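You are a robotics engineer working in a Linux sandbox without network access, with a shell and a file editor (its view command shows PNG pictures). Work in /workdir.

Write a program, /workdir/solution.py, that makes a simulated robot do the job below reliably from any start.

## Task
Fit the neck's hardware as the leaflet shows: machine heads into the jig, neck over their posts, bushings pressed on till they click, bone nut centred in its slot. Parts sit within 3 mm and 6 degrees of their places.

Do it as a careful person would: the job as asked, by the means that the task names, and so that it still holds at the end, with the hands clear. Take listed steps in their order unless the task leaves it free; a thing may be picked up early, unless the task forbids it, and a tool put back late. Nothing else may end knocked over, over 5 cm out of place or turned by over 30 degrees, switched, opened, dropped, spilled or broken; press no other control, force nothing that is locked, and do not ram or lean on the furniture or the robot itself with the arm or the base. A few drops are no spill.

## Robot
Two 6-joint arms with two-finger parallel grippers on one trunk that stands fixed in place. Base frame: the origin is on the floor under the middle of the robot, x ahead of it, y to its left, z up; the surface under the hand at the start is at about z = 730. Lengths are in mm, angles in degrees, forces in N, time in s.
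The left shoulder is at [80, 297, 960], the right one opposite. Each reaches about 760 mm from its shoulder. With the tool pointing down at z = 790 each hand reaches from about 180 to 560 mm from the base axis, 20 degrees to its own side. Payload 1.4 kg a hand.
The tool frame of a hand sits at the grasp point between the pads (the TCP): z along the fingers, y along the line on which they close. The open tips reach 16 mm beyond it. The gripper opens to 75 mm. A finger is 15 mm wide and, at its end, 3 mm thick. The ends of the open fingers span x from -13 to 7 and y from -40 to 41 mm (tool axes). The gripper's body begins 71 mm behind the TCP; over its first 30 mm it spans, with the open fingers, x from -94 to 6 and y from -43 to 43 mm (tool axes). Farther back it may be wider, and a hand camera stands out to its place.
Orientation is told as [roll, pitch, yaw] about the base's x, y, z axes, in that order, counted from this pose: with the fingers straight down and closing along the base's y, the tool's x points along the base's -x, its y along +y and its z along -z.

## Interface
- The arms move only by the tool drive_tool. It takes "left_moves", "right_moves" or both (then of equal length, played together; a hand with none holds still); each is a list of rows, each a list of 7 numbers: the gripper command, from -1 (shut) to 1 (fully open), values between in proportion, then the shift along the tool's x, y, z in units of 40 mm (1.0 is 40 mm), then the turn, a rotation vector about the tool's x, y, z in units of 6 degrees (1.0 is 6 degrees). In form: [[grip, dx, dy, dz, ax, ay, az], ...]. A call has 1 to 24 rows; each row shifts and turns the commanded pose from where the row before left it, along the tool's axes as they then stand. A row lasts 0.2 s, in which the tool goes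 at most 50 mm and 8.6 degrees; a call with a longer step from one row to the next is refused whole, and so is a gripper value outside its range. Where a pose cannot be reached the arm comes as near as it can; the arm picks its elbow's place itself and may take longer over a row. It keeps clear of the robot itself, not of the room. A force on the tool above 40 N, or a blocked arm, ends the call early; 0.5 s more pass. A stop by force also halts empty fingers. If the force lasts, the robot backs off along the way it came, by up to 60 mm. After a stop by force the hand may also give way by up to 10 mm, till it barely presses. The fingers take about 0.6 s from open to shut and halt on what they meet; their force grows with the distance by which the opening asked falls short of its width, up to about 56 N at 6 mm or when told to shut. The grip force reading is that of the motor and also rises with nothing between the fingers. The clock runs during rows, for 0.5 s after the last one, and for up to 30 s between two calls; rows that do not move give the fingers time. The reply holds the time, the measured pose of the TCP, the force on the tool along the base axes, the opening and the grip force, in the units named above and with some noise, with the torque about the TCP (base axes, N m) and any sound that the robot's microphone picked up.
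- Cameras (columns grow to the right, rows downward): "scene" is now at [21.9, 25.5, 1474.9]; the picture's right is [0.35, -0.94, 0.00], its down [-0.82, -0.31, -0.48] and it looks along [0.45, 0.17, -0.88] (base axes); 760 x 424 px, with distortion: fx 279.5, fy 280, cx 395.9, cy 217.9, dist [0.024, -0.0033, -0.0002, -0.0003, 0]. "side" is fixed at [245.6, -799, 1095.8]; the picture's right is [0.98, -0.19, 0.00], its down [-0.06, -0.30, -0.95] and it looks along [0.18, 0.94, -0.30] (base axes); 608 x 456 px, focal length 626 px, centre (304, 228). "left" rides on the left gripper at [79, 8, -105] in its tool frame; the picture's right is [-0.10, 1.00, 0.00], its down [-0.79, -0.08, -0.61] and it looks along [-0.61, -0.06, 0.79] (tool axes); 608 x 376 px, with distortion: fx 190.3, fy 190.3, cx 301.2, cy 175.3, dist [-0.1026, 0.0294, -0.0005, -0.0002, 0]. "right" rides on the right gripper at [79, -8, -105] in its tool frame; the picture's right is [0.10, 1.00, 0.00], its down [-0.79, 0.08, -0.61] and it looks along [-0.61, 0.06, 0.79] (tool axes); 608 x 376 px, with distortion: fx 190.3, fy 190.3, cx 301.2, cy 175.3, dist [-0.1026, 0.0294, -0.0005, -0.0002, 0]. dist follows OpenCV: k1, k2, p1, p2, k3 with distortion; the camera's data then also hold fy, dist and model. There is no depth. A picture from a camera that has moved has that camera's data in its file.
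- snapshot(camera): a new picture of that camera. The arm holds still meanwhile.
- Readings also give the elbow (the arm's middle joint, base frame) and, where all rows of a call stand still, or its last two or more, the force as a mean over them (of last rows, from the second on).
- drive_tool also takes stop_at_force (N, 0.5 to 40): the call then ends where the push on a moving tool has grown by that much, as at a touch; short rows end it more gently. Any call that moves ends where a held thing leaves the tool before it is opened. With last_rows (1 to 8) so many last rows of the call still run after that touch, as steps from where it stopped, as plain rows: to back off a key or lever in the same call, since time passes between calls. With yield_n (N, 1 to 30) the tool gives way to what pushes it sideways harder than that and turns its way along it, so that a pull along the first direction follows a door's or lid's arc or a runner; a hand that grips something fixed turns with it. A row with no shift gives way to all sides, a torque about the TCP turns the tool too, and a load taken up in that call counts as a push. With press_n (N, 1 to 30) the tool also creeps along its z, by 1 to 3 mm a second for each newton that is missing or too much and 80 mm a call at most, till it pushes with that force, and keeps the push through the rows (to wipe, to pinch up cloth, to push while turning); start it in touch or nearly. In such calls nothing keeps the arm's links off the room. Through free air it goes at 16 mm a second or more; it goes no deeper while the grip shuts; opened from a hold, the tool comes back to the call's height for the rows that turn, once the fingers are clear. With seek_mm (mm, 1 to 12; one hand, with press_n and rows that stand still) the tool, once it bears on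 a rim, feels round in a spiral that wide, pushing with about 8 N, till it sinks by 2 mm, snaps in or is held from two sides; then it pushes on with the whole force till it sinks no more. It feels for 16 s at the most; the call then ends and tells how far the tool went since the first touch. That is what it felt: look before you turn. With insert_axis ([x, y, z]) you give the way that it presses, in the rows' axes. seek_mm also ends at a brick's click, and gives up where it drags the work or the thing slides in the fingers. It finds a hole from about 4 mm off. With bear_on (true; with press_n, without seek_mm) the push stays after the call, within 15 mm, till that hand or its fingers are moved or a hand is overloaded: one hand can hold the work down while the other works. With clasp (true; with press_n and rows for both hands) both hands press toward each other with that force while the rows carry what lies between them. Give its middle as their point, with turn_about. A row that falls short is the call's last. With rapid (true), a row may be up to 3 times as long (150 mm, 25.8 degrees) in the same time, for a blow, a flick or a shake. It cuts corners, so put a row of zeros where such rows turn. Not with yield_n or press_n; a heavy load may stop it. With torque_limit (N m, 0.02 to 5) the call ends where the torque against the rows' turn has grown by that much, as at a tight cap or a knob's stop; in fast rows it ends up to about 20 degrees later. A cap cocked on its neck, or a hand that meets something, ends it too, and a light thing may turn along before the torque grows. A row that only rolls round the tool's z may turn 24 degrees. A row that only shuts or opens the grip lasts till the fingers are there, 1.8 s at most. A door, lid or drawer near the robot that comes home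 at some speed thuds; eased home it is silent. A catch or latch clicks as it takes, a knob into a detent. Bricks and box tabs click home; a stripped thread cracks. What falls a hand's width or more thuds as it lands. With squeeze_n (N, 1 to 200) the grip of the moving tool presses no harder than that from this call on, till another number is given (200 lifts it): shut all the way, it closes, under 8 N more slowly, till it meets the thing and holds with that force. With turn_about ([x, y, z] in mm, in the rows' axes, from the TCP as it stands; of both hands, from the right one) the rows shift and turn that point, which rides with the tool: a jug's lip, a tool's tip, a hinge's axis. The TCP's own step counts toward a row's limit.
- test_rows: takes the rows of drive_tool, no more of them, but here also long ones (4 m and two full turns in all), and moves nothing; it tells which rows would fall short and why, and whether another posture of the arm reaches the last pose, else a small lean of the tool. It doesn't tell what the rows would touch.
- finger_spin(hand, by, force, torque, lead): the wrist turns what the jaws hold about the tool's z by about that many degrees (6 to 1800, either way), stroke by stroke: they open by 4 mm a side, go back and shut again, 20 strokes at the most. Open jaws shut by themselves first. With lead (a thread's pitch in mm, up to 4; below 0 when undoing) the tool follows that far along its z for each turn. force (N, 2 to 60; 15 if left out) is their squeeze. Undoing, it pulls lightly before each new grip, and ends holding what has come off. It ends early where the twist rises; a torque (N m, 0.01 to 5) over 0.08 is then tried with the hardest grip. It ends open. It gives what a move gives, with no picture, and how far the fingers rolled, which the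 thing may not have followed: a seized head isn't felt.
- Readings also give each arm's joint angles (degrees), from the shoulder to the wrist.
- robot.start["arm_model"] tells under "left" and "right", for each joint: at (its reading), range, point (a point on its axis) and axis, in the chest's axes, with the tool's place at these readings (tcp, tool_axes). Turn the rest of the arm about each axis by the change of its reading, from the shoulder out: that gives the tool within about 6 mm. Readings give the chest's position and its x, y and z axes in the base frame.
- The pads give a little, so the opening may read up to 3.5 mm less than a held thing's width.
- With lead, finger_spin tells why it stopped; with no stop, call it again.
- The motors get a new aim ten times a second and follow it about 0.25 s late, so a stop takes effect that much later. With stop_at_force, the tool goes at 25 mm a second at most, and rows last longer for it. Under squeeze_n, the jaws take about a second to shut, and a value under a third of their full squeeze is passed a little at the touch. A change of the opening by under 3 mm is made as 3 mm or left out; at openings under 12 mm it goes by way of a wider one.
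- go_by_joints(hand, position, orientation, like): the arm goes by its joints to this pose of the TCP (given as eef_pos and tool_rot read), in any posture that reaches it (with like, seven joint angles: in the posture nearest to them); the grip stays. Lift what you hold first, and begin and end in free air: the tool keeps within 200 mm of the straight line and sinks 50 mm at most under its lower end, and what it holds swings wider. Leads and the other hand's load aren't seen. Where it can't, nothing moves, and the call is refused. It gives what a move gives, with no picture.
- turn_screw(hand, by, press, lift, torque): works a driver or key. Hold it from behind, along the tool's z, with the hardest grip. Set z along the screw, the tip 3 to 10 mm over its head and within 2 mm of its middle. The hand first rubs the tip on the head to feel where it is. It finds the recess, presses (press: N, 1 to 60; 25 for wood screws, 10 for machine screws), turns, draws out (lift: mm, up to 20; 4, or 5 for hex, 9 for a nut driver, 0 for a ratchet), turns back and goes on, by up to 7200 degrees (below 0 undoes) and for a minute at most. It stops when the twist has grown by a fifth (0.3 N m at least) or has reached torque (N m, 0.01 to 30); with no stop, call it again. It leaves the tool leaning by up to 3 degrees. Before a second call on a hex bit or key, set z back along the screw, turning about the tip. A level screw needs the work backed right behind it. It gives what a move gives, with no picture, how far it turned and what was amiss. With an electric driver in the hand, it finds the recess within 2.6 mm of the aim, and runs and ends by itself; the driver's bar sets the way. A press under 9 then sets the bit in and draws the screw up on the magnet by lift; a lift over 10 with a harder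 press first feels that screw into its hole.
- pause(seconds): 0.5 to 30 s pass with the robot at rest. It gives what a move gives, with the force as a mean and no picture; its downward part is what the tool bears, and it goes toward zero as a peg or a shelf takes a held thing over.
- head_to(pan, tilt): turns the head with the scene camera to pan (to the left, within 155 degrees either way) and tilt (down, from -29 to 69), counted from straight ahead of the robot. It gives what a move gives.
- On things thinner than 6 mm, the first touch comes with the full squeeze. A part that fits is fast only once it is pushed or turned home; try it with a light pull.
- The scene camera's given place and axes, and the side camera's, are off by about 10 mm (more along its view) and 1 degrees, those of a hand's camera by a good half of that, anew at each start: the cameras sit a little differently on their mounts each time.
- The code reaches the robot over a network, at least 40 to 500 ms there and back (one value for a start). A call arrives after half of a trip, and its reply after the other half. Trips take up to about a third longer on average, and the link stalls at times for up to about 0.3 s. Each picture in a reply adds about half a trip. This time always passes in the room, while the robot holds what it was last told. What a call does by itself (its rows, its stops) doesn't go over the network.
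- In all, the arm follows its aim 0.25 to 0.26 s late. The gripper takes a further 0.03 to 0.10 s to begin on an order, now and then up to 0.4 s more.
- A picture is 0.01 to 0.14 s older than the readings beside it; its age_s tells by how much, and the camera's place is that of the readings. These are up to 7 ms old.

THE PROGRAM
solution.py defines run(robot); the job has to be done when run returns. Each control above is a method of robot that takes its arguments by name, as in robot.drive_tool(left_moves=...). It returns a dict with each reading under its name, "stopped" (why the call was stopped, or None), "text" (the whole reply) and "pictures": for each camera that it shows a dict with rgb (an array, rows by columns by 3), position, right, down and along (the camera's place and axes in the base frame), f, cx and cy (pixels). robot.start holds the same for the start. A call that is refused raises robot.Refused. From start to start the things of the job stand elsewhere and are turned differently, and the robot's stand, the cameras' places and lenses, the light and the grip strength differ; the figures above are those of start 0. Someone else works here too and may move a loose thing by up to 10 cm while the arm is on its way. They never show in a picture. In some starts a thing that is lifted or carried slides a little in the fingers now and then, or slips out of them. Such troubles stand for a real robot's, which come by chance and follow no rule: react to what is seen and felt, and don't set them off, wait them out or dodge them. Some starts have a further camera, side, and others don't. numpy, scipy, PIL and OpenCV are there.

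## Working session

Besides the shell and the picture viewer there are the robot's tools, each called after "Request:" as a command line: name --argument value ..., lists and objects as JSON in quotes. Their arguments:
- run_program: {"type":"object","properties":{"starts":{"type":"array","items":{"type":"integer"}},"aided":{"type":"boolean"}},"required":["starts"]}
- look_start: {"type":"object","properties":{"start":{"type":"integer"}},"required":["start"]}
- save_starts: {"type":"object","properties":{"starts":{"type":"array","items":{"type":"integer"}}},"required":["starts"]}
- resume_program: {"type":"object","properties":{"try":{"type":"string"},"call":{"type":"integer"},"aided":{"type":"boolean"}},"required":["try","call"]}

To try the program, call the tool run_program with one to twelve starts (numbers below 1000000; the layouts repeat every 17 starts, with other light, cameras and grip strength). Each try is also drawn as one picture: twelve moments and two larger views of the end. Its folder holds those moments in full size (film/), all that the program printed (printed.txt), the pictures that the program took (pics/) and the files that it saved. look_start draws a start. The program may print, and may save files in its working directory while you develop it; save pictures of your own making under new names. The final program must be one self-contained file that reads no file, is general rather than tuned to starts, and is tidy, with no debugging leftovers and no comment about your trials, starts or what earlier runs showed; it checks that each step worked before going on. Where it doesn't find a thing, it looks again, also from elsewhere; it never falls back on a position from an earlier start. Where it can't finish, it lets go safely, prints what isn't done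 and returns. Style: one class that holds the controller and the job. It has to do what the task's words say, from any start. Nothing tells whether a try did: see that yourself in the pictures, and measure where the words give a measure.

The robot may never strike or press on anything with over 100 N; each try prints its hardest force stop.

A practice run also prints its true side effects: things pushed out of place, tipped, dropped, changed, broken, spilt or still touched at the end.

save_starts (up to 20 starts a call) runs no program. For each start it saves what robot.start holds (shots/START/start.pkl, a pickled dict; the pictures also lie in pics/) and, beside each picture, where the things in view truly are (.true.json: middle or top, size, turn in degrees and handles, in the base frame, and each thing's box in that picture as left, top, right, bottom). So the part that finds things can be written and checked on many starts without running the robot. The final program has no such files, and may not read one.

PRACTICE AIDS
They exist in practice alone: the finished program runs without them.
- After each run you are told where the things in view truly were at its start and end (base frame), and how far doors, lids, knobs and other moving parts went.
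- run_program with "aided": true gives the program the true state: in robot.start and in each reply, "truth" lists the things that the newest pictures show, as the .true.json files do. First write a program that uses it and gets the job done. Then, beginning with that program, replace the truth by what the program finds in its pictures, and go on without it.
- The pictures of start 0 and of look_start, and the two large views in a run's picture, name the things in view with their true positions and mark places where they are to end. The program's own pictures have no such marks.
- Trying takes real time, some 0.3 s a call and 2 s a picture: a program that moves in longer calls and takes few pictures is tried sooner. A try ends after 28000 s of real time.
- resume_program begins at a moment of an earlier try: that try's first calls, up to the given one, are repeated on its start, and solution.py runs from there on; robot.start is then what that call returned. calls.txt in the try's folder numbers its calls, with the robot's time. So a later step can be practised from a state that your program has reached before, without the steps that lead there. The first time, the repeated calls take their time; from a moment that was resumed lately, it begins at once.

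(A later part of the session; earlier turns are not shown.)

```bash
cd /workdir && ls && wc -l src/* && diff -rq src src_053; cat src/f_find.py
```

```text
base.py
core.py
crop.py
dev
dump.py
fing.py
finger.pkl
fit1.py
fit2.py
g.pkl
geo.py
hv.pkl
kin.py
mk.py
mk.sh
mont.py
old
ortho.py
pics
plot.py
poses.pkl
poses2.pkl
rep.py
runs
shots
solution.py
src
src_026
src_028
src_033
src_035
src_044
src_047
src_053
src_old
start0
t.py
t2.py
tab.py
v
vis.py
   102 src/a_geom.py
   227 src/b_shapes.py
   206 src/c_image.py
    82 src/c_kinds.py
   277 src/d_state.py
   248 src/e_motion.py
   284 src/f_find.py
    96 src/g_plan.py
   375 src/h_job.py
  1897 total
Files src/c_kinds.py and src_053/c_kinds.py differ
Files src/f_find.py and src_053/f_find.py differ
    # ---- finding things

    def find_lost(self):
        """Finds every thing whose place is not known: at first all of them, later what has moved."""
        if not (self.neck.found and self.jig.found):
            self.overview()
        small = [part for part in self.parts if part is not self.neck]
        if self.jig_rest is None:
            self.search(small)
            self.neck_rest, self.jig_rest = self.neck.local, self.jig.local
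            self.stands = [(stand_shape(part.name), part.local) for part in self.parts if part.kind is not HEAD]
        while self.taken_spots:   # a part from near by has strayed there
            spot = self.taken_spots.pop()[1]
            for part in small:
                if part.found and part.seat is None and np.linalg.norm((part.local - spot)[:2, 3]) < 160:
                    view = self.look_down_at(part.local[:3, 3])
                    part.found = view is None or self.track(view, part)
        for part in small:
            if not part.found:
                sort, last = part.kind, self.between(self.board, part)[0][:3, 3]
                self.search([part], last)
                if part.name == BUSHING.name:
                    self.see_how_it_lies(part)
                part.faint = part.kind is sort and np.linalg.norm(part.local[:3, 3] - last) < 3   # it never moved

    def overview(self):
        """Finds the board, the neck and the jig with the head's camera."""
        for hand in self.hands:
            self.park(hand)
        sought = [thing for thing in (self.board, self.neck, self.jig) if not thing.found]
        for direction in (None, (15, 58), (-15, 58), (0, 45), (40, 50), (-40, 50)):
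            if direction:
                self.take(self.robot.head_to(pan=direction[0], tilt=direction[1]))
            view = self.view(self.head_camera)
            self.suppose(self.head_camera, None, camera_pose(view.lens), spread((10, 10, 15), 1.0))
            if self.find_big_things(view):
                return
            for thing in sought:
                thing.found = False
        raise RuntimeError("the board, the jig or the neck is not to be seen")

    def find_big_things(self, view):
        first = not self.board.found
        if first:
            level = flat(450, 0, TABLE_HEIGHT + BOARD_THICKNESS)
            felt = felt_in(view, invert(self.place(view.camera)) @ level)
            if felt is None:
                return False
            self.suppose(self.board, None, level @ felt, spread((5, 5, 3), (0.05, 0.05, 0.5)))
            self.board.found = True
        else:
            self.track(view, self.board)
        for thing, height, top in ((self.neck, NECK_BLOCKS, 19), (self.jig, 0, 12)):
            if not (thing.found or self.find_long_thing(view, thing, height, top, first)):
                return False
        self.track(view, self.neck, self.jig)
        if first:
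            for thing in (self.neck, self.jig):
                self.attach(thing, None)
            self.doubt(self.board, LYING * [10, 10, 0, 0, 0, 1.5])
            for thing in (self.neck, self.jig):
                self.attach(thing, self.board)
            self.track(view, self.board)
        return (self.match(view, [self.board, self.jig, self.neck]).share > (0.75, 0.75, 0.55)).all()

    def find_long_thing(self, view, thing, height, top, as_laid_out):
        """Tries the likeliest few places on the board for the neck or the jig, and takes the one that fits best."""
        def tried(place):
            self.suppose(thing, self.board, flat(z=height) @ place, np.zeros(6))
            self.doubt(thing, spread((4, 6, 0.3), (0.03, 0.03, 1)), flat(y=250))
            if thing is self.neck and not as_laid_out:   # it may have come off its blocks
                self.doubt(thing, spread((0, 0, 8), (2, 3, 0)), flat(y=250))
            result = self.match(view, [thing])
            return result.share[0] * result.length[0] ** 0.4

        frame = self.between(view.camera, self.board)[0] @ flat(z=height + top)
        yaws = np.add.outer((0, 180), np.arange(-30, 31, 1.5)).ravel()
        taken = [other.local for other in (self.neck, self.jig) if other.found and as_laid_out]
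        places, axis = [], np.outer((0, 250, 500), ALONG)
        for _, _, place in sightings(view, frame, (340, 500), 4.0, yaws, RED, [stamp(thing.form, 4.0, 12)]):
            points = carry(place, axis)
            if (len(places) < (1 if as_laid_out else 10) and (np.abs(points[:, :2]) < np.add(BOARD_HALF, 30)).all()
                    and all(np.abs(points - carry(other, axis)).max() > 30 for other in places)
                    and all(abs(carry(invert(other), points[1])[0]) > 50 for other in taken)):
                places.append(place)
        if places:
            tried(max(places, key=tried))
            thing.found = True
        return thing.found

    def look_down_at(self, point, hands=None, distance=120.0, tilt=-5.0):
        """Brings a camera over a point of the board, with the hand as near to this tilt as the arms allow."""
        poses = holding(carry(self.place(self.board), point), (0, 0, distance), LEVEL_GRIPS)
        hand, goal = self.easiest(hands or self.hands, poses, ((TILTS - tilt) / 20) ** 2)
        if hand is None:
            return None
        self.make_way(hand)
        hand.grip = 1.0
        self.travel(hand, goal)
        return self.look(hand)

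    def search(self, parts, near=None):
        """Looks over the board from one place after another till these parts are all found."""
        stations = [(-30, y, 0) for y in (-320, -190, -60, 70)]
        stations += [(x, y, 0) for x in (-110, 70) for y in (-390, -260, -130, 0, 130, 260)]
        if near is not None:
            stations = [(*near[:2], 0)] + sorted(stations, key=lambda at: np.linalg.norm(at - near))
        for station in stations:
            view = None if all(part.found for part in parts) else self.look_down_at(station)
            if view is not None:
                for sort in (HEAD, BUSHING, NUT) + (() if near is None else (HEAD_ON_SIDE,)):
                    self.find_parts(view, sort, parts, station, near is None)
                if near is not None and parts[0].name == BUSHING.name and not parts[0].found:
                    self.find_brass(view, parts[0], station, 110)
        for part in parts:
            if not part.found:
                raise RuntimeError("a %s is not to be found" % part.name)

    def find_parts(self, view, sort, parts, station, as_laid_out):
        """Finds as many of these parts as show as one kind in a picture round a point of the board."""
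        parts, tried, dismissed = [part for part in parts if part.name == sort.name and not part.found], [], []
        if not parts:
            return
        level = flat(*station[:2], sort.level + STAND_HEIGHT * (as_laid_out and sort is not HEAD))
        stamps = [stamp(form, 1.5, 6) for form in sort.forms]
        eye = self.between(self.board, view.camera)[0]
        yaws = np.arange(0, sort.yaw_range, 7.5) - 90 * (sort is NUT)
        for score, number, seen in sightings(view, invert(eye) @ level, (150, 150), 1.5, yaws, sort.tint, stamps):
            if not parts or len(tried) > 7 or score < sort.likeness:
                break
            points = carry(level @ seen, sort.forms[number].points)
            middle = points.mean(0)
            if (sum(np.linalg.norm(middle - at) < 12 for at in tried) > 1
                    or any(np.linalg.norm(middle - at) < 8 for at in dismissed)):
                continue
            others = [thing for thing in self.things[1:] if as_laid_out or thing.name not in ("jig", "neck")]
            hidden = cast(self.scene(view.camera)[-2:], np.zeros(3), carry(invert(eye), points))[0] < 1
            known = np.isfinite(cast(self.on_board(others), eye[:3, 3], points - eye[:3, 3])[0])
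            if hidden.mean() > 0.05 or known.mean() > 0.25:
                dismissed.append(middle)
                continue
            tried.append(middle)
            parts[0].kind, parts[0].form = sort, sort.forms[number]
            guesses = self.guesses(parts[0], level @ seen, eye[:3, 3], as_laid_out)
            if self.choose(view, parts[0], guesses, sort.share):
                parts = parts[1:]

    def on_board(self, things):
        """Things as shapes with their poses in the board's frame."""
        return [(thing.form, self.between(self.board, thing)[0]) for thing in things]

    def obstacles(self, ignored):
        return self.stands + self.on_board(thing for thing in self.things if thing is not ignored)

    def ground_under(self, part, place):
        """Points of a part's underside at a pose on the board, and the height of what lies under each."""
        points = carry(place, part.form.skin[part.form.skin[:, 2] < 7.5])
        return points, np.maximum(heights(self.obstacles(part), points)[0], -BOARD_THICKNESS)

    def guesses(self, part, seen, eye, as_laid_out):
        """The ways in which a part may lie whose top shows at a pose: (shape, pose, sigma)."""
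        sort, ray = part.kind, seen[:3, 3] - eye
        upright = seen @ flat(z=-sort.level)
        if as_laid_out and sort is not HEAD:
            return [(sort.forms[0], upright, spread((2.5, 2.5, 0.1), (0.5, 0.5, 4 * (sort is NUT))))]
        points, ground = self.ground_under(part, upright)
        leans, sigma = [np.zeros(3)], spread((2.5, 2.5, 0.2), (0.2, 0.2, 5 * (sort is not BUSHING)))
        if sort is HEAD and np.ptp(ground) > 2:
            axis = np.cross((ground - ground.mean()) @ points, UP)
            leans, sigma = np.outer((0, 10, 20), axis / (np.linalg.norm(axis) + 1e-9) * DEG), LEANING
        found = []
        for lean in leans:
            place = pose(upright[:3, 3], turn(lean) @ upright[:3, :3])
            points, ground = self.ground_under(part, place)
            rise = (ground - points[:, 2]).max()
            found += [(form, pose(ray * rise / ray[2]) @ place, sigma) for form in sort.forms]
        return found

    def choose(self, view, part, guesses, least_share, favour_first=1.0):
        """Takes the guess that fits a picture best as a part's place, if it fits well enough."""
        def tried(form, place, sigma):
            part.kind, part.form = form.kind, form
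            self.suppose(part, self.board, place, np.zeros(6))
            self.doubt(part, sigma, pose(form.points.mean(0)))
            return self.match(view, [part])

        results = [tried(*guess) for guess in guesses]
        scores = [result.share[0] * result.length[0] ** 0.4 * (result.share[0] > least_share) for result in results]
        scores[0] *= favour_first
        best = int(np.argmax(scores))
        part.found = scores[best] > 0 and results[best].length[0] > 20
        if part.found:
            self.learn(*tried(*guesses[best]).lesson)
            part.found = not (part is self.nut and self.like_a_fret(part))
        return part.found

    def find_lean(self, hand, head):
        """Tries leans to all sides for a head on uneven ground, whose post shows well only from near."""
        if head.parent is self.board and np.ptp(self.ground_under(head, head.local)[1]) > 2:
            places = head.local @ flat(8, 0, 9) @ pose(axes=turn(LEANS)) @ flat(-8, 0, -9)
            guesses = [(head.form, head.local, spread(1, 1))] + [(head.form, place, LEANING) for place in places]
            if not self.choose(self.look(hand), head, guesses, 0.5, favour_first=1.17):
                raise RuntimeError("a leaning machine head is not where it was")

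    def find_brass(self, view, bushing, point, reach):
        """Takes a brass spot near a point of the board, if it is no known thing, for a bushing that lies anyhow."""
        eye, level = self.between(self.board, view.camera)[0], flat(*point + 6 * UP)
        known = self.on_board(part for part in self.bushings if part.found) + self.stands
        for spot in brass_spots(view, invert(eye) @ level, reach):
            rays, foot = carry(level, spot[None]) - eye[:3, 3], eye[:3, 3] - 6 * UP
            if np.isinf(cast(known + [(form, eye @ place) for form, place in self.scene(view.camera)[-2:]],
                             eye[:3, 3], rays)[0]):
                depth = cast(self.on_board((self.board, self.jig, self.neck)), foot, rays)[0]
                return self.take_for(bushing, BUSHING_ANYHOW, pose(foot + rays[0] * depth))
        return False

    def find_blot(self, view, head, point, reach):
        """Takes an unknown thing on the felt near a point for a head that lies anyhow."""
        points, covered = self.covered_felt(view, point, reach)
        count, labels = cv2.connectedComponents(cv2.morphologyEx(covered.astype("u1"), cv2.MORPH_CLOSE, np.ones((5, 5))))
        blot = max((points[labels == label] for label in range(1, count)), key=len, default=[])
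        if not 280 < len(blot) * FELT_CELL ** 2 < 1500:
            return False
        eye = self.between(self.board, view.camera)[0][:3, 3]
        middle, way = blot.mean(0), np.linalg.eigh(np.cov(blot.T))[1][:, -1]
        return self.take_for(head, HEAD_ANYHOW, flat(*(middle + (eye - middle) * 10 / eye[2])[:2],
                                                     yaw=np.arctan2(way[1], way[0]) / DEG))

    def take_for(self, part, sort, place):
        part.kind, part.form, part.found = sort, sort.forms[0], True
        self.suppose(part, self.board, place, spread(0.5, 0.1))
        return True

    def lies_on_its_side(self, view, bushing, point):
        """Tells by its outline whether a bushing lies on its side near a point of the felt, and takes its place."""
        middle = flat(*point[:2], 5)
        shapes = [(sort.forms[0], flat(z=-5, yaw=yaw))
                  for sort, yaws in ((BUSHING, [0]), (BUSHING_ON_TOP, [0]), (BUSHING_ON_SIDE, YAWS)) for yaw in yaws]
        misfits, shifts = outline_fits(view, self.between(view.camera, self.board)[0] @ middle, shapes)
        best = int(np.argmin(misfits))
        bushing.found = misfits[best] < min(0.08, 0.75 * min(misfits[:2]))
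        if bushing.found:
            bushing.kind, bushing.form = BUSHING_ON_SIDE, shapes[best][0]
            self.suppose(bushing, self.board, middle @ shifts[best] @ shapes[best][1], spread((1, 1, 0.2), (1, 1, 5)))
        return bushing.found

    def see_how_it_lies(self, bushing):
        """Tells from near whether a strayed bushing stands, is upside down, or lies on its side or against a thing."""
        point = bushing.local[:3, 3]
        guesses = [(sort.forms[0], flat(*point), spread((2, 2, 0.2), (0.2, 0.2, 0)))
                   for sort in (BUSHING, BUSHING_ON_TOP)]
        view = self.look_down_at(point, distance=85.0, tilt=-10.0 if bushing.kind.tip else 10.0)
        if view is None or self.choose(view, bushing, guesses, 0.75):
            return
        around = point + about(UP, YAWS) @ ALONG * 14
        in_the_open = np.ptp(heights(self.obstacles(bushing), around)[0]) < 1
        if in_the_open and (self.lies_on_its_side(view, bushing, point) or self.choose(view, bushing, guesses, 0.5)):
            return
        if not self.find_brass(view, bushing, point, 15):
            raise RuntimeError("a bushing is not to be made out")

    def covered_felt(self, view, point, reach):
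        """Points of the felt round a point, and for each whether a thing that is not known covers it."""
        board = self.between(view.camera, self.board)[0]
        points = point * (1 - UP) + grid_of(*[np.arange(-reach, reach, FELT_CELL)] * 2)
        rays = carry(board, points)
        scene = self.scene(view.camera) + [(form, board @ place) for form, place in self.stands]
        material = cast(scene, np.zeros(3), rays.reshape(-1, 3))[1].reshape(rays.shape[:2])
        felt = (material == MATERIALS.index("felt")) & in_picture(view.lens, rays)
        felt = cv2.erode(felt.astype("u1"), np.ones((7, 7))) > 0
        green = greenness(view.image) / (view.image.sum(2) + 20)
        green = cv2.remap(green, project(view.lens, rays).astype("f4"), None, cv2.INTER_LINEAR)
        return points, felt & (green < 0.3 * np.median(green[felt])) if felt.any() else felt

    def is_bare(self, view, part, spot):
        """Tells whether the felt shows round a spot for a part, wherever no known thing hides it."""
        points, covered = self.covered_felt(view, carry(spot, part.form.points.mean(0)), 48)
        near = distance(part.form, carry(invert(spot), points + 5 * UP)) < 12
        return (covered & near).sum() * FELT_CELL ** 2 < 60

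    def like_a_fret(self, part):
        seen = self.between(self.neck, part)[0]
        return abs(seen[0, 3]) < 30 and seen[1, 3] > 105 and abs(seen[0, 0]) > 0.97
```

```bash
cd /workdir && cat src/h_job.py src/c_kinds.py
```

```text
    # ---- carrying parts

    def other(self, hand):
        return self.hands[hand is self.hands[0]]

    def make_way(self, hand):
        if self.other(hand) is not self.watcher:
            self.park(self.other(hand))

    def see(self, hand, part, base=None):
        """Looks for a part with a hand's camera, and with the other's if that one watches."""
        view = self.look(hand)
        if self.watcher:
            self.look(self.watcher)
        if base is not None and base.name == HEAD.name:
            self.track(view, base, play=0.5)
        if part is self.neck or part is self.jig:
            return True
        if part.parent is hand and part.kind is not HEAD:   # the fingers hide too much to doubt the grip
            if part.kind is BUSHING:
                self.track(view, part, play=3.0)
            return True
        return self.track(view, part) or self.track(view, part, play=9.0)

    def expect(self, hand, part):
        if not (self.see(hand, part) or part.faint):
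            part.found = False
            raise RuntimeError("a %s is not where it was" % part.name)

    def holds(self, hand, part):
        return part.kind.width[0] < self.opening(hand) < part.kind.width[1]

    def watch_held(self, hand, part, shift, base=None):
        self.loosen(part, shift)
        if not (self.holds(hand, part) and self.see(hand, part, base)):
            raise RuntimeError("a %s is not in the fingers as it should be" % part.name)

    def reach_for(self, hand, thing, grip, pad, opening, depth):
        """Brings the open fingers round a thing, looking again on the way."""
        self.make_way(hand)
        hand.grip = opening / 37.5 - 1
        self.travel(hand, flat(z=55) @ self.place(thing) @ grip)
        self.expect(hand, thing)
        if thing.name == HEAD.name:
            self.find_lean(hand, thing)
        allowance = 0.0
        for _ in range(4):
            self.move(hand, self.over(hand, self.place(thing) @ grip, 18), step=12.0)
            self.expect(hand, thing)
            goal = self.place(thing) @ grip
            if self.solve(hand, goal)[1] > 1:
                break
            self.trim(hand, goal, pad, 0.7)
            for _ in range(2):
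                self.lower(hand, flat(z=allowance) @ goal, pad)
                too_low = gap(goal, self.place(hand))[2]
                if too_low > -depth:
                    break
            if abs(too_low) < depth:
                return
            allowance += np.clip(0.6 * too_low, -1, 2)
        raise RuntimeError("the fingers do not get round a %s" % thing.name)

    def pick(self, hand, part, grip):
        sort = part.kind
        self.reach_for(hand, part, grip, sort.pad, part.opening, sort.depth)
        base, part.seat, part.faint = part.parent, None, False
        self.attach(part, hand)
        hand.lead[LOAD] += sort.weight
        hand.lead_cover[LOAD, LOAD] += (0.1 * sort.weight) ** 2
        self.set_fingers(hand, 0)
        if not self.holds(hand, part):
            part.found = False
            self.release(hand, part, base)
            raise RuntimeError("the fingers did not close on a %s" % part.name)
        if part is not self.neck:
            self.square_up(part)
        self.loosen(part, 0.6)
        self.rise(hand, 20)
        self.watch_held(hand, part, 0.2)

    def release(self, hand, part, base):
        self.attach(part, base)
        hand.lead[LOAD] -= part.kind.weight
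        self.set_fingers(hand, part.opening)
        self.rise(hand, 25)

    def lay(self, hand, part, spot):
        """Puts a held part down at a place on the board."""
        def goal(height):
            return self.place(self.board) @ flat(z=height) @ spot @ invert(part.local)

        self.travel(hand, goal(25))
        self.loosen(part, 0.3)
        self.see(hand, part)
        if part is not self.neck and len(self.taken_spots) < 3 and not self.is_bare(self.view(hand.camera), part, spot):
            self.taken_spots.append((part.form, spot))
            raise RuntimeError("something lies where a %s was to be put down" % part.name)
        self.move(hand, self.over(hand, goal(0), 8), step=8.0)
        self.lower(hand, goal(-1), part.local[:3, 3], 3.0, False)
        self.release(hand, part, self.board)
        self.suppose(part, self.board, flat(*(part.local - spot)[:2, 3]) @ spot, spread(0.2, 0.1))
        self.loosen(part, 1.5)

    def put(self, hand, part, base, seat):
        """Lowers a held part into a seat, trying a little aside where it does not go in, and lets go."""
        sort = part.kind

        def goal(height, aside=(0, 0)):
            shift = flat(yaw=yaw_of(self.pinch(part))) @ flat(*aside)
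            return self.place(base) @ seat @ flat(*shift[:2, 3], height) @ invert(part.local)

        self.travel(hand, goal(sort.entry + 25))
        self.watch_held(hand, part, 0.3, base)
        for aside in (ASIDES[:6, ::-1] * 0.6 if part is self.nut else ASIDES) * sort.aim:
            q, miss = self.solve(hand, goal(sort.entry))
            if miss > 1 or q[2] < WORKING_ELBOW:
                break
            self.move(hand, self.over(hand, goal(sort.entry, aside), 7), step=6.0)
            for _ in range(3):
                self.watch_held(hand, part, 0.1, base)
                if self.trim(hand, goal(sort.entry, aside), part.local[:3, 3], sort.aim) < sort.recheck:
                    break
            self.lower(hand, goal(sort.entry - 3, aside), part.local[:3, 3], sort.entry - 3 + sort.overrun, False)
            self.loosen(self.jig, 0.3)
            x, y, z = (invert(seat) @ self.between(base, part)[0])[:3, 3]
            if z < sort.home and np.hypot(x, y) < 4 and self.holds(hand, part):
                return self.release(hand, part, base)
            self.rise(hand, 15)
            self.loosen(part, 0.5)
        raise RuntimeError("a %s does not go into its place" % part.name)

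    def sits(self, part, seat):
        off = np.abs(untwist(invert(seat) @ part.local))
        return (off < spread(2.2, 1.0 if part is self.neck else 5.0)).all()

    def nut_is_centred(self, hand):
        """Finds by its ends where the nut stands along its slot."""
        def tried(x):
            self.suppose(self.nut, self.neck, flat(x) @ NUT_SEAT, SEATED[NUT.name])
            return self.match(view, [self.nut])

        if abs(self.nut.local[1, 3] - NUT_SLOT[1]) > 2.5:
            return False
        view, self.nut.form = self.look(hand), NUT_IN_SLOT
        result = tried(max(range(-8, 9, 2), key=lambda x: tried(x).share[0]))
        self.nut.form, self.nut.found = NUT.forms[0], result.share[0] > 0.6
        if self.nut.found:
            self.learn(*result.lesson)
        return self.nut.found and abs(self.nut.local[0, 3]) < NUT_PLAY

    def carry_on(self, part, base, seat, keep_clear=None):
        """One carry of a part toward a seat. Tells whether the part sits there now."""
        hand, grip, frame, local = self.plan(part, base, seat, keep_clear)
        if part is self.neck:
            self.watcher = self.other(hand)
        self.pick(hand, part, grip)
        if frame is self.board:
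            self.lay(hand, part, local)
            return False
        self.put(hand, part, base, local)
        if part.kind is not BUSHING:
            self.doubt(part, spread(0.7, 0.2 if part is self.neck else 1.5))
            self.expect(hand, part)
            if not (self.nut_is_centred(hand) if part is self.nut else self.sits(part, seat)):
                return False
        part.seat = seat
        self.suppose(part, base, local, SEATED[part.name])
        return True

    # ---- mishaps

    def set_down(self, hand, part, tipped=np.eye(4)):
        """Gets rid of a held part: the neck goes back where it lay, another onto the free felt, tipped if asked."""
        spots = np.array([self.neck_rest] if part is self.neck else
                         [spot @ flat(yaw=yaw) @ tipped for spot, fits in self.free_spots(part, [], tipped)
                          for yaw in YAWS[fits]])
        goals = self.place(self.board) @ spots @ invert(part.local)
        ways = np.linalg.norm(gap(goals, self.place(hand)) / spread(300, 120), axis=1)
        index = next((i for i, in cheapest(self.effort(hand, goals) + ways, len(goals))
                      if not self.clashes(part, goals[i:i + 1])[0] and self.in_reach(hand, goals[i])), None)
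        if index is not None:
            return self.lay(hand, part, spots[index])
        spot = pose(spots[ways.argmin(), :3, 3], self.between(self.board, part)[0][:3, :3])
        self.lay(hand, part, flat(z=spot[2, 3] - carry(spot, part.form.corners)[:, 2].min()) @ spot)
        part.found = False

    def stand_up(self, part):
        """Tips a fallen part toward upright by tilting the hand, or first takes it to where there is room for that."""
        poses = self.place(part) @ part.kind.tipping
        hand, goal = self.easiest(self.hands, poses, np.where(self.clashes(part, poses), np.inf, 0))
        if hand is None:
            self.carry_on(part, self.board, flat())
        else:
            grip = invert(self.place(part)) @ goal
            tipped = pose(axes=about(grip[:3, 1], -part.kind.tip * np.sign(grip[2, 0])))
            self.pick(hand, part, grip)
            self.set_down(hand, part, flat(z=-carry(tipped, part.form.corners)[:, 2].min()) @ tipped)
        part.found = False

    def empty_hands(self):
        self.watcher = None
        for part in self.parts:
            hand = part.parent
            if hand.errors is not None and self.opening(hand) > part.kind.width[0]:
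                self.set_down(hand, part)
            elif hand.errors is not None:
                part.found = False
                self.release(hand, part, self.board)

    def persist(self, step):
        """Repeats a step till it tells that it is done. Clears up after mishaps and finds what they lost."""
        trouble = "it does not stay in its place"
        for _ in range(TRIES):
            try:
                self.empty_hands()
                self.find_lost()
                toppled = [part for part in self.parts if part.kind.tip]
                if toppled:
                    self.stand_up(toppled[0])
                elif step():
                    return
            except RuntimeError as error:
                trouble = error
        raise RuntimeError(trouble)

    # ---- the job

    def survey(self):
        for hand in self.hands:
            self.calibrate_camera(hand, self.view(hand.camera, self.robot.start["pictures"][hand.name]))
        for hand in self.hands:
            self.take_aim(hand)
        self.persist(lambda: True)

    def draw_jig_near(self):
        """Pulls the jig by a pocket as far as its far pockets need to come into reach."""
        far = carry(self.place(self.jig), [(POST_ROW, y, 0) for y in (-POST_PITCH, 0, POST_PITCH)])
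        reach = np.min([np.linalg.norm((far - hand.pivots[0])[:, :2], axis=1) for hand in self.hands], 0).max()
        way = min(reach - EASY_REACH, MOST_PULL + (self.jig.local - self.jig_rest)[0, 3])
        if way < 12:
            return True
        swept = [(self.jig.form, self.jig.local @ flat(x=-share * way)) for share in (0.5, 1.0, 1.2)]
        for head in self.heads:
            if heights(swept, carry(self.between(self.board, head)[0], head.form.corners))[0].max() > 0:
                seat = next(seat for form, seat in HEAD_SEATS if form is head.form)
                return self.carry_on(head, self.jig, seat, keep_clear=swept)
        hand, goal = self.easiest(self.hands, self.place(self.jig) @ JIG_GRIPS, 0.0)
        if hand is None:
            raise RuntimeError("the jig is out of reach")
        self.reach_for(hand, self.jig, invert(self.place(self.jig)) @ goal, FINGER_CORNER, POST_PITCH, 2.0)
        self.set_fingers(hand, 0)
        start, pull = self.place(hand), 0.0
        try:
            while self.opening(hand) > 20 and pull < way + 50 and gap(start, self.place(hand))[0] < way - 4:
                pull += way - gap(start, self.place(hand))[0]
                self.follow(hand, self.line(hand, hand.q, flat(-pull, 0, -2) @ start, 6.0), False)
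        finally:
            moved = gap(self.place(hand), start)
            self.jig.local = flat(*moved[:2]) @ self.jig.local @ flat(yaw=moved[0] / 530 / DEG)
            self.doubt(self.jig, LYING * [3, 3, 0, 0, 0, 1.5])
            self.command(hand, [self.lead(hand, hand.q)] * 2)
            self.set_fingers(hand, POST_PITCH)
            self.rise(hand, 40)
        self.look(hand)
        return False

    def fit_head(self):
        """One step toward filling the jig's next empty pocket. Tells whether a head sits in it."""
        loose = [head for head in self.heads if head.seat is None]
        form, seat = next((form, seat) for form, seat in HEAD_SEATS
                          if all(head.seat is not seat for head in self.heads))
        fitting = [head for head in loose if head.form is form]
        if not fitting:
            for head in loose:
                head.found = False
            raise RuntimeError("the machine heads are not three of each hand")

        def order(head):
            seen = self.between(self.jig, head)[0]
            return abs(seen[0, 3]) > 50, abs(wrap(yaw_of(seen) - yaw_of(seat)))   # first any that lies on the jig

        return self.carry_on(min(fitting, key=order), self.jig, seat)

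    def fit_heads(self):
        while any(head.seat is None for head in self.heads):
            self.persist(self.fit_head)

    def fit_neck(self):
        """Checks the heads from above with the right hand, which stays to watch the neck go over their posts."""
        view = self.look_down_at(carry(self.between(self.board, self.jig)[0], (-20, -30, 40)), self.hands[1:], 130.0)
        if view is not None and abs(self.between(self.jig, self.neck)[0][0, 3]) > 80:
            for head in self.heads:
                head.found = self.track(view, head)
                if not (head.found and self.sits(head, head.seat)):
                    head.seat = None
        if any(head.seat is None for head in self.heads):
            self.fit_heads()
            return False
        return self.carry_on(self.neck, self.jig, NECK_SEAT)

    def press(self, bushing):
        """Presses a bushing's flange with the corners of both fingers, one on each side of the post."""
        def goal(axes):
            return holding(carry(self.place(bushing), (0, 0, 10)), FINGER_CORNER, axes)

        hand, first = self.easiest(self.hands, goal(LEVEL_GRIPS), np.where(TILTS > 5, (TILTS - 12) / 12, np.inf) ** 2)
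        if hand is None:
            raise RuntimeError("a bushing is out of reach")
        axes = first[:3, :3]
        self.make_way(hand)
        hand.grip = PRESS_OPENING / 37.5 - 1
        self.travel(hand, flat(z=35) @ first)
        seen = self.match(self.look(hand), [bushing])
        if bushing.presses and seen.length[0] > 6 and seen.share[0] < 0.4:
            bushing.seat, bushing.found, bushing.presses = None, False, 0
            raise RuntimeError("a bushing is not on its post")
        self.move(hand, self.over(hand, goal(axes), 16), step=12.0)
        self.look(hand)
        self.trim(hand, goal(axes), FINGER_CORNER, 0.6)
        self.lower(hand, goal(axes), FINGER_CORNER, 3.0, False)
        if gap(self.place(hand), goal(axes))[2] < 7.5:
            self.push(hand, FINGER_CORNER, min(FIRST_PRESS + 3 * bushing.presses, HARDEST_PRESS))
        bushing.presses += 1
        self.loosen(self.jig, 0.5)
        self.rise(hand, 22)

    def fit_bushing(self, head):
        """One step toward a pressed bushing on a head's post. Tells whether it has clicked."""
        bushing = next((part for part in self.bushings if part.parent is head and part.seat is not None), None)
        if bushing is None:
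            bushing = min((part for part in self.bushings if part.seat is None),
                          key=lambda part: np.linalg.norm(self.between(head, part)[0][:3, 3]))
            self.click_heard = False
            if not self.carry_on(bushing, head, BUSHING_SEAT):
                return False
        if not (self.click_heard or bushing.clicked):
            self.press(bushing)
        bushing.clicked |= self.click_heard
        return bushing.clicked

    def work(self):
        if self.jig_rest is None:
            self.survey()
        if all(head.seat is None for head in self.heads):
            self.persist(self.draw_jig_near)
        self.fit_heads()
        if self.neck.seat is None:
            self.persist(self.fit_neck)
            for head in self.heads:
                self.doubt(head, SEATED[HEAD.name])
        for head in sorted(self.heads, key=lambda head: -head.local[0, 3]):
            self.persist(lambda: self.fit_bushing(head))
        if self.nut.seat is None:
            self.persist(lambda: self.carry_on(self.nut, self.neck, NUT_SEAT))

    def finish(self):
        """Lets go of everything, takes the hands away, and prints what is not done."""
        for step in (self.empty_hands, self.empty_hands, *(lambda hand=hand: self.park(hand) for hand in self.hands)):
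            try:
                step()
            except RuntimeError as trouble:
                print("While clearing away:", trouble)
        for part in self.parts:
            if part.seat is None or part.kind is BUSHING and not part.clicked:
                print("Not done: a %s is not fitted." % part.name)


def run(robot):
    job = Job(robot)
    try:
        job.work()
    except RuntimeError as trouble:
        print("Giving up:", trouble)
    job.finish()
# ------------------------------------------------------------------ how each kind of part is handled

YAWS, TILTS = np.arange(24) * 15.0, np.arange(-10, 41, 5.0)
LEVEL_GRIPS = attitude(YAWS[:, None], TILTS)
FINGER_CORNER = np.array([FINGER_FRONT, 0, FINGER_TIP])


def kind(name, forms, hold, pad, axes=LEVEL_GRIPS, awkward=((TILTS - 12) / 14) ** 2, yaws=YAWS,
         turns=(0,), weight=0.0, recheck=1.5, overrun=4.0, tip=0.0, **more):
    """hold, pad: the points of the part and of the tool that meet in a grip. axes, awkward: the grips'
    attitudes by yaw and tilt, and their cost. yaws: of grips that hold. turns: that change nothing.
    opening, width: of the fingers before and in a grip. give: how it can shift and turn between them.
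    entry: the height over its seat at which it must be in line to within `aim`; home: the height under
    which it is in; overrun: how far beyond its seat it is sent. level: of its showing top.
    likeness, share: how well its colours and edges must match. tip: the turn that rights a fallen part."""
    sort = SimpleNamespace(name=name, forms=forms, hold=np.array(hold, float), pad=np.array(pad, float), tip=tip,
                           grips=holding(np.array(hold, float), pad, axes), turns=np.isin(YAWS, turns),
                           awkward=np.where(np.isin(YAWS, yaws)[:, None], awkward, np.inf),
                           weight=weight, recheck=recheck, overrun=overrun, **more)
    for form in forms:
        form.kind = sort
    return sort


def fallen(sort, forms, hold, pad, tip, headings=(0,), **more):
    """A kind of part as it lies after a fall, its top toward -x. Its tipping grips are tilted far to one side."""
    yaws, tilts = np.array([(heading + 90 - 90 * way, 5 + way * tilt)
                            for heading in headings for way in (1, -1) for tilt in (tip - 40, tip / 2)]).T
    shared = {key: getattr(sort, key) for key in ("opening", "width", "give", "depth", "tint", "likeness", "share")}
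    return kind(sort.name, forms, hold, pad, turns=(), tip=tip, yaw_range=360, **{**shared, **more},
                tipping=holding(np.array(hold, float), pad, attitude(yaws, tilts)))


TREBLE, BASS = head_shape(5.0), head_shape(-5.0)
HEAD = kind("machine head", [TREBLE, BASS], (0, 0, 28), (0, 0, 8), recheck=4.0, opening=32, width=(3, 8),
            give=np.array([0.6, 0.1, 1, 0.1, 1, 0.7]), entry=6.0, aim=0.5, home=1.5, depth=2.5,
            tint=PALE, likeness=0.5, share=0.8, level=10.0, yaw_range=360)
BUSHING = kind("bushing", [bushing_shape()], (0, 0, 8.3), (1.5, 0, 11.5), turns=YAWS, opening=28, width=(11.5, 15),
               give=np.array([0.4, 0.2, 1, 0.5, 1, 0.7]), entry=18.0, aim=0.4, home=9.0, depth=2.0,
               tint=YELLOW, likeness=0.65, share=0.6, level=10.0, yaw_range=1)
NUT = kind("nut", [nut_shape("mirror", "top")], (0, 0, 6), FINGER_CORNER, yaws=(0, 180), opening=22, width=(2.5, 6),
           give=np.array([1, 0.1, 1, 0.1, 1, 0.1]), entry=5.0, aim=0.35, home=3.8, overrun=0.5, depth=1.3,
           tint=PALE, likeness=0.6, share=0.8, level=NUT_HEIGHT, yaw_range=180)
NUT_IN_SLOT, NUT_PLAY = nut_shape("bone side", "top bottom upright"), 1.5
NECK_LEANS, NECK_TILTS = (grid.ravel() for grid in np.meshgrid(np.arange(0, 26, 5.0), (0, 8, 16)))
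NECK = kind("neck", [neck_shape()], (0, 246, 16), (0, 0, 2), yaws=(270,), weight=5.0, opening=75,
            axes=about(-ALONG, NECK_LEANS) @ attitude(YAWS[:, None], NECK_TILTS),
            awkward=(NECK_LEANS / 14) ** 2 + (NECK_TILTS / 20) ** 2,
            width=(40, 52), give=np.array([1, 0.3, 1, 0.5, 1, 0.7]), entry=26.0, aim=0.6, home=4.0, depth=3.0)
HEAD_ON_SIDE = fallen(HEAD, [fallen_head_shape(side, shaft) for side in (-1, 1) for shaft in (7.5, 14)],
                      (-27, 0, 10), (0, 0, 12), 60, yaws=(0, 180), level=15.0)
BUSHING_ON_SIDE = fallen(BUSHING, [fallen_bushing_shape(67)], (-1.5, 0, 7), (0, 0, 13.5), 60,
                         yaws=(0, 90, 180, 270), width=(7.5, 15), level=8.0)
BUSHING_ON_TOP = fallen(BUSHING, [fallen_bushing_shape(180)], (0, 0, 9), (0, 0, 14), 75, YAWS, width=(7.5, 15))
BUSHING_ANYHOW = fallen(BUSHING, [shape([prism(disc(0, 0, 5), 0, 11, "unknown")])], (0, 0, 6.5), (-3, 0, 15.5),
                        60, width=(7.5, 15))
HEAD_ANYHOW = fallen(HEAD, [shape([prism(box(-32, 32, -28, 28), 0, 20, "unknown")])], (0, 0, 8), (0, 0, 12), 10,
                     opening=42, width=(2, 30), depth=6.0)

HEAD_SEATS = [(form, flat(side * POST_ROW, y, POCKET_FLOOR, 90 - 90 * side))
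              for form, side in ((TREBLE, -1), (BASS, 1)) for y in (POST_PITCH, 0, -POST_PITCH)]
NECK_SEAT = flat(z=POCKET_FLOOR + HOUSING_HEIGHT)
BUSHING_SEAT = flat(z=HOUSING_HEIGHT + STOCK_THICKNESS - SHANK_LENGTH)
NUT_SEAT = flat(*NUT_SLOT)
SEATED = {HEAD.name: spread((0.7, 0.7, 0.15), (0.3, 0.3, 2)), NECK.name: spread((0.8, 0.8, 0.3), (0.05, 0.3, 0.2)),
          BUSHING.name: spread((0.2, 0.2, 2), (1, 1, 0)), NUT.name: spread((1, 0.2, 0.1), (0.5, 0.2, 0.5))}
LEANING = spread((3, 3, 2), 5)
LEANS = np.vstack([about(UP, YAWS[::4]) @ ALONG * 12, about(UP, YAWS[::2]) @ ALONG * 24]) * DEG
ASIDES = np.array([(0, 0), (-1, 0), (-4, 0), (3, 0), (0, 3), (0, -3), (-7, 0), (6, 0)])   # along, across the pads
JIG_GRIPS = holding(np.array([-25, POST_PITCH, POCKET_FLOOR + 1]), FINGER_CORNER, attitude(0, np.arange(20, 41, 5.0)))
EASY_REACH, MOST_PULL = 575.0, 41.0
RELAY_COST, TRIES = 2.0, 12
FELT_CELL = 1.5
PRESS_OPENING, FIRST_PRESS, HARDEST_PRESS = 9.0, 25.0, 34.0


def cheapest(costs, count=60):
    """Indices of the lowest finite costs, in order."""
    order = np.argsort(costs, axis=None)[:count]
    return zip(*np.unravel_index(order[np.isfinite(costs.ravel()[order])], costs.shape))
```

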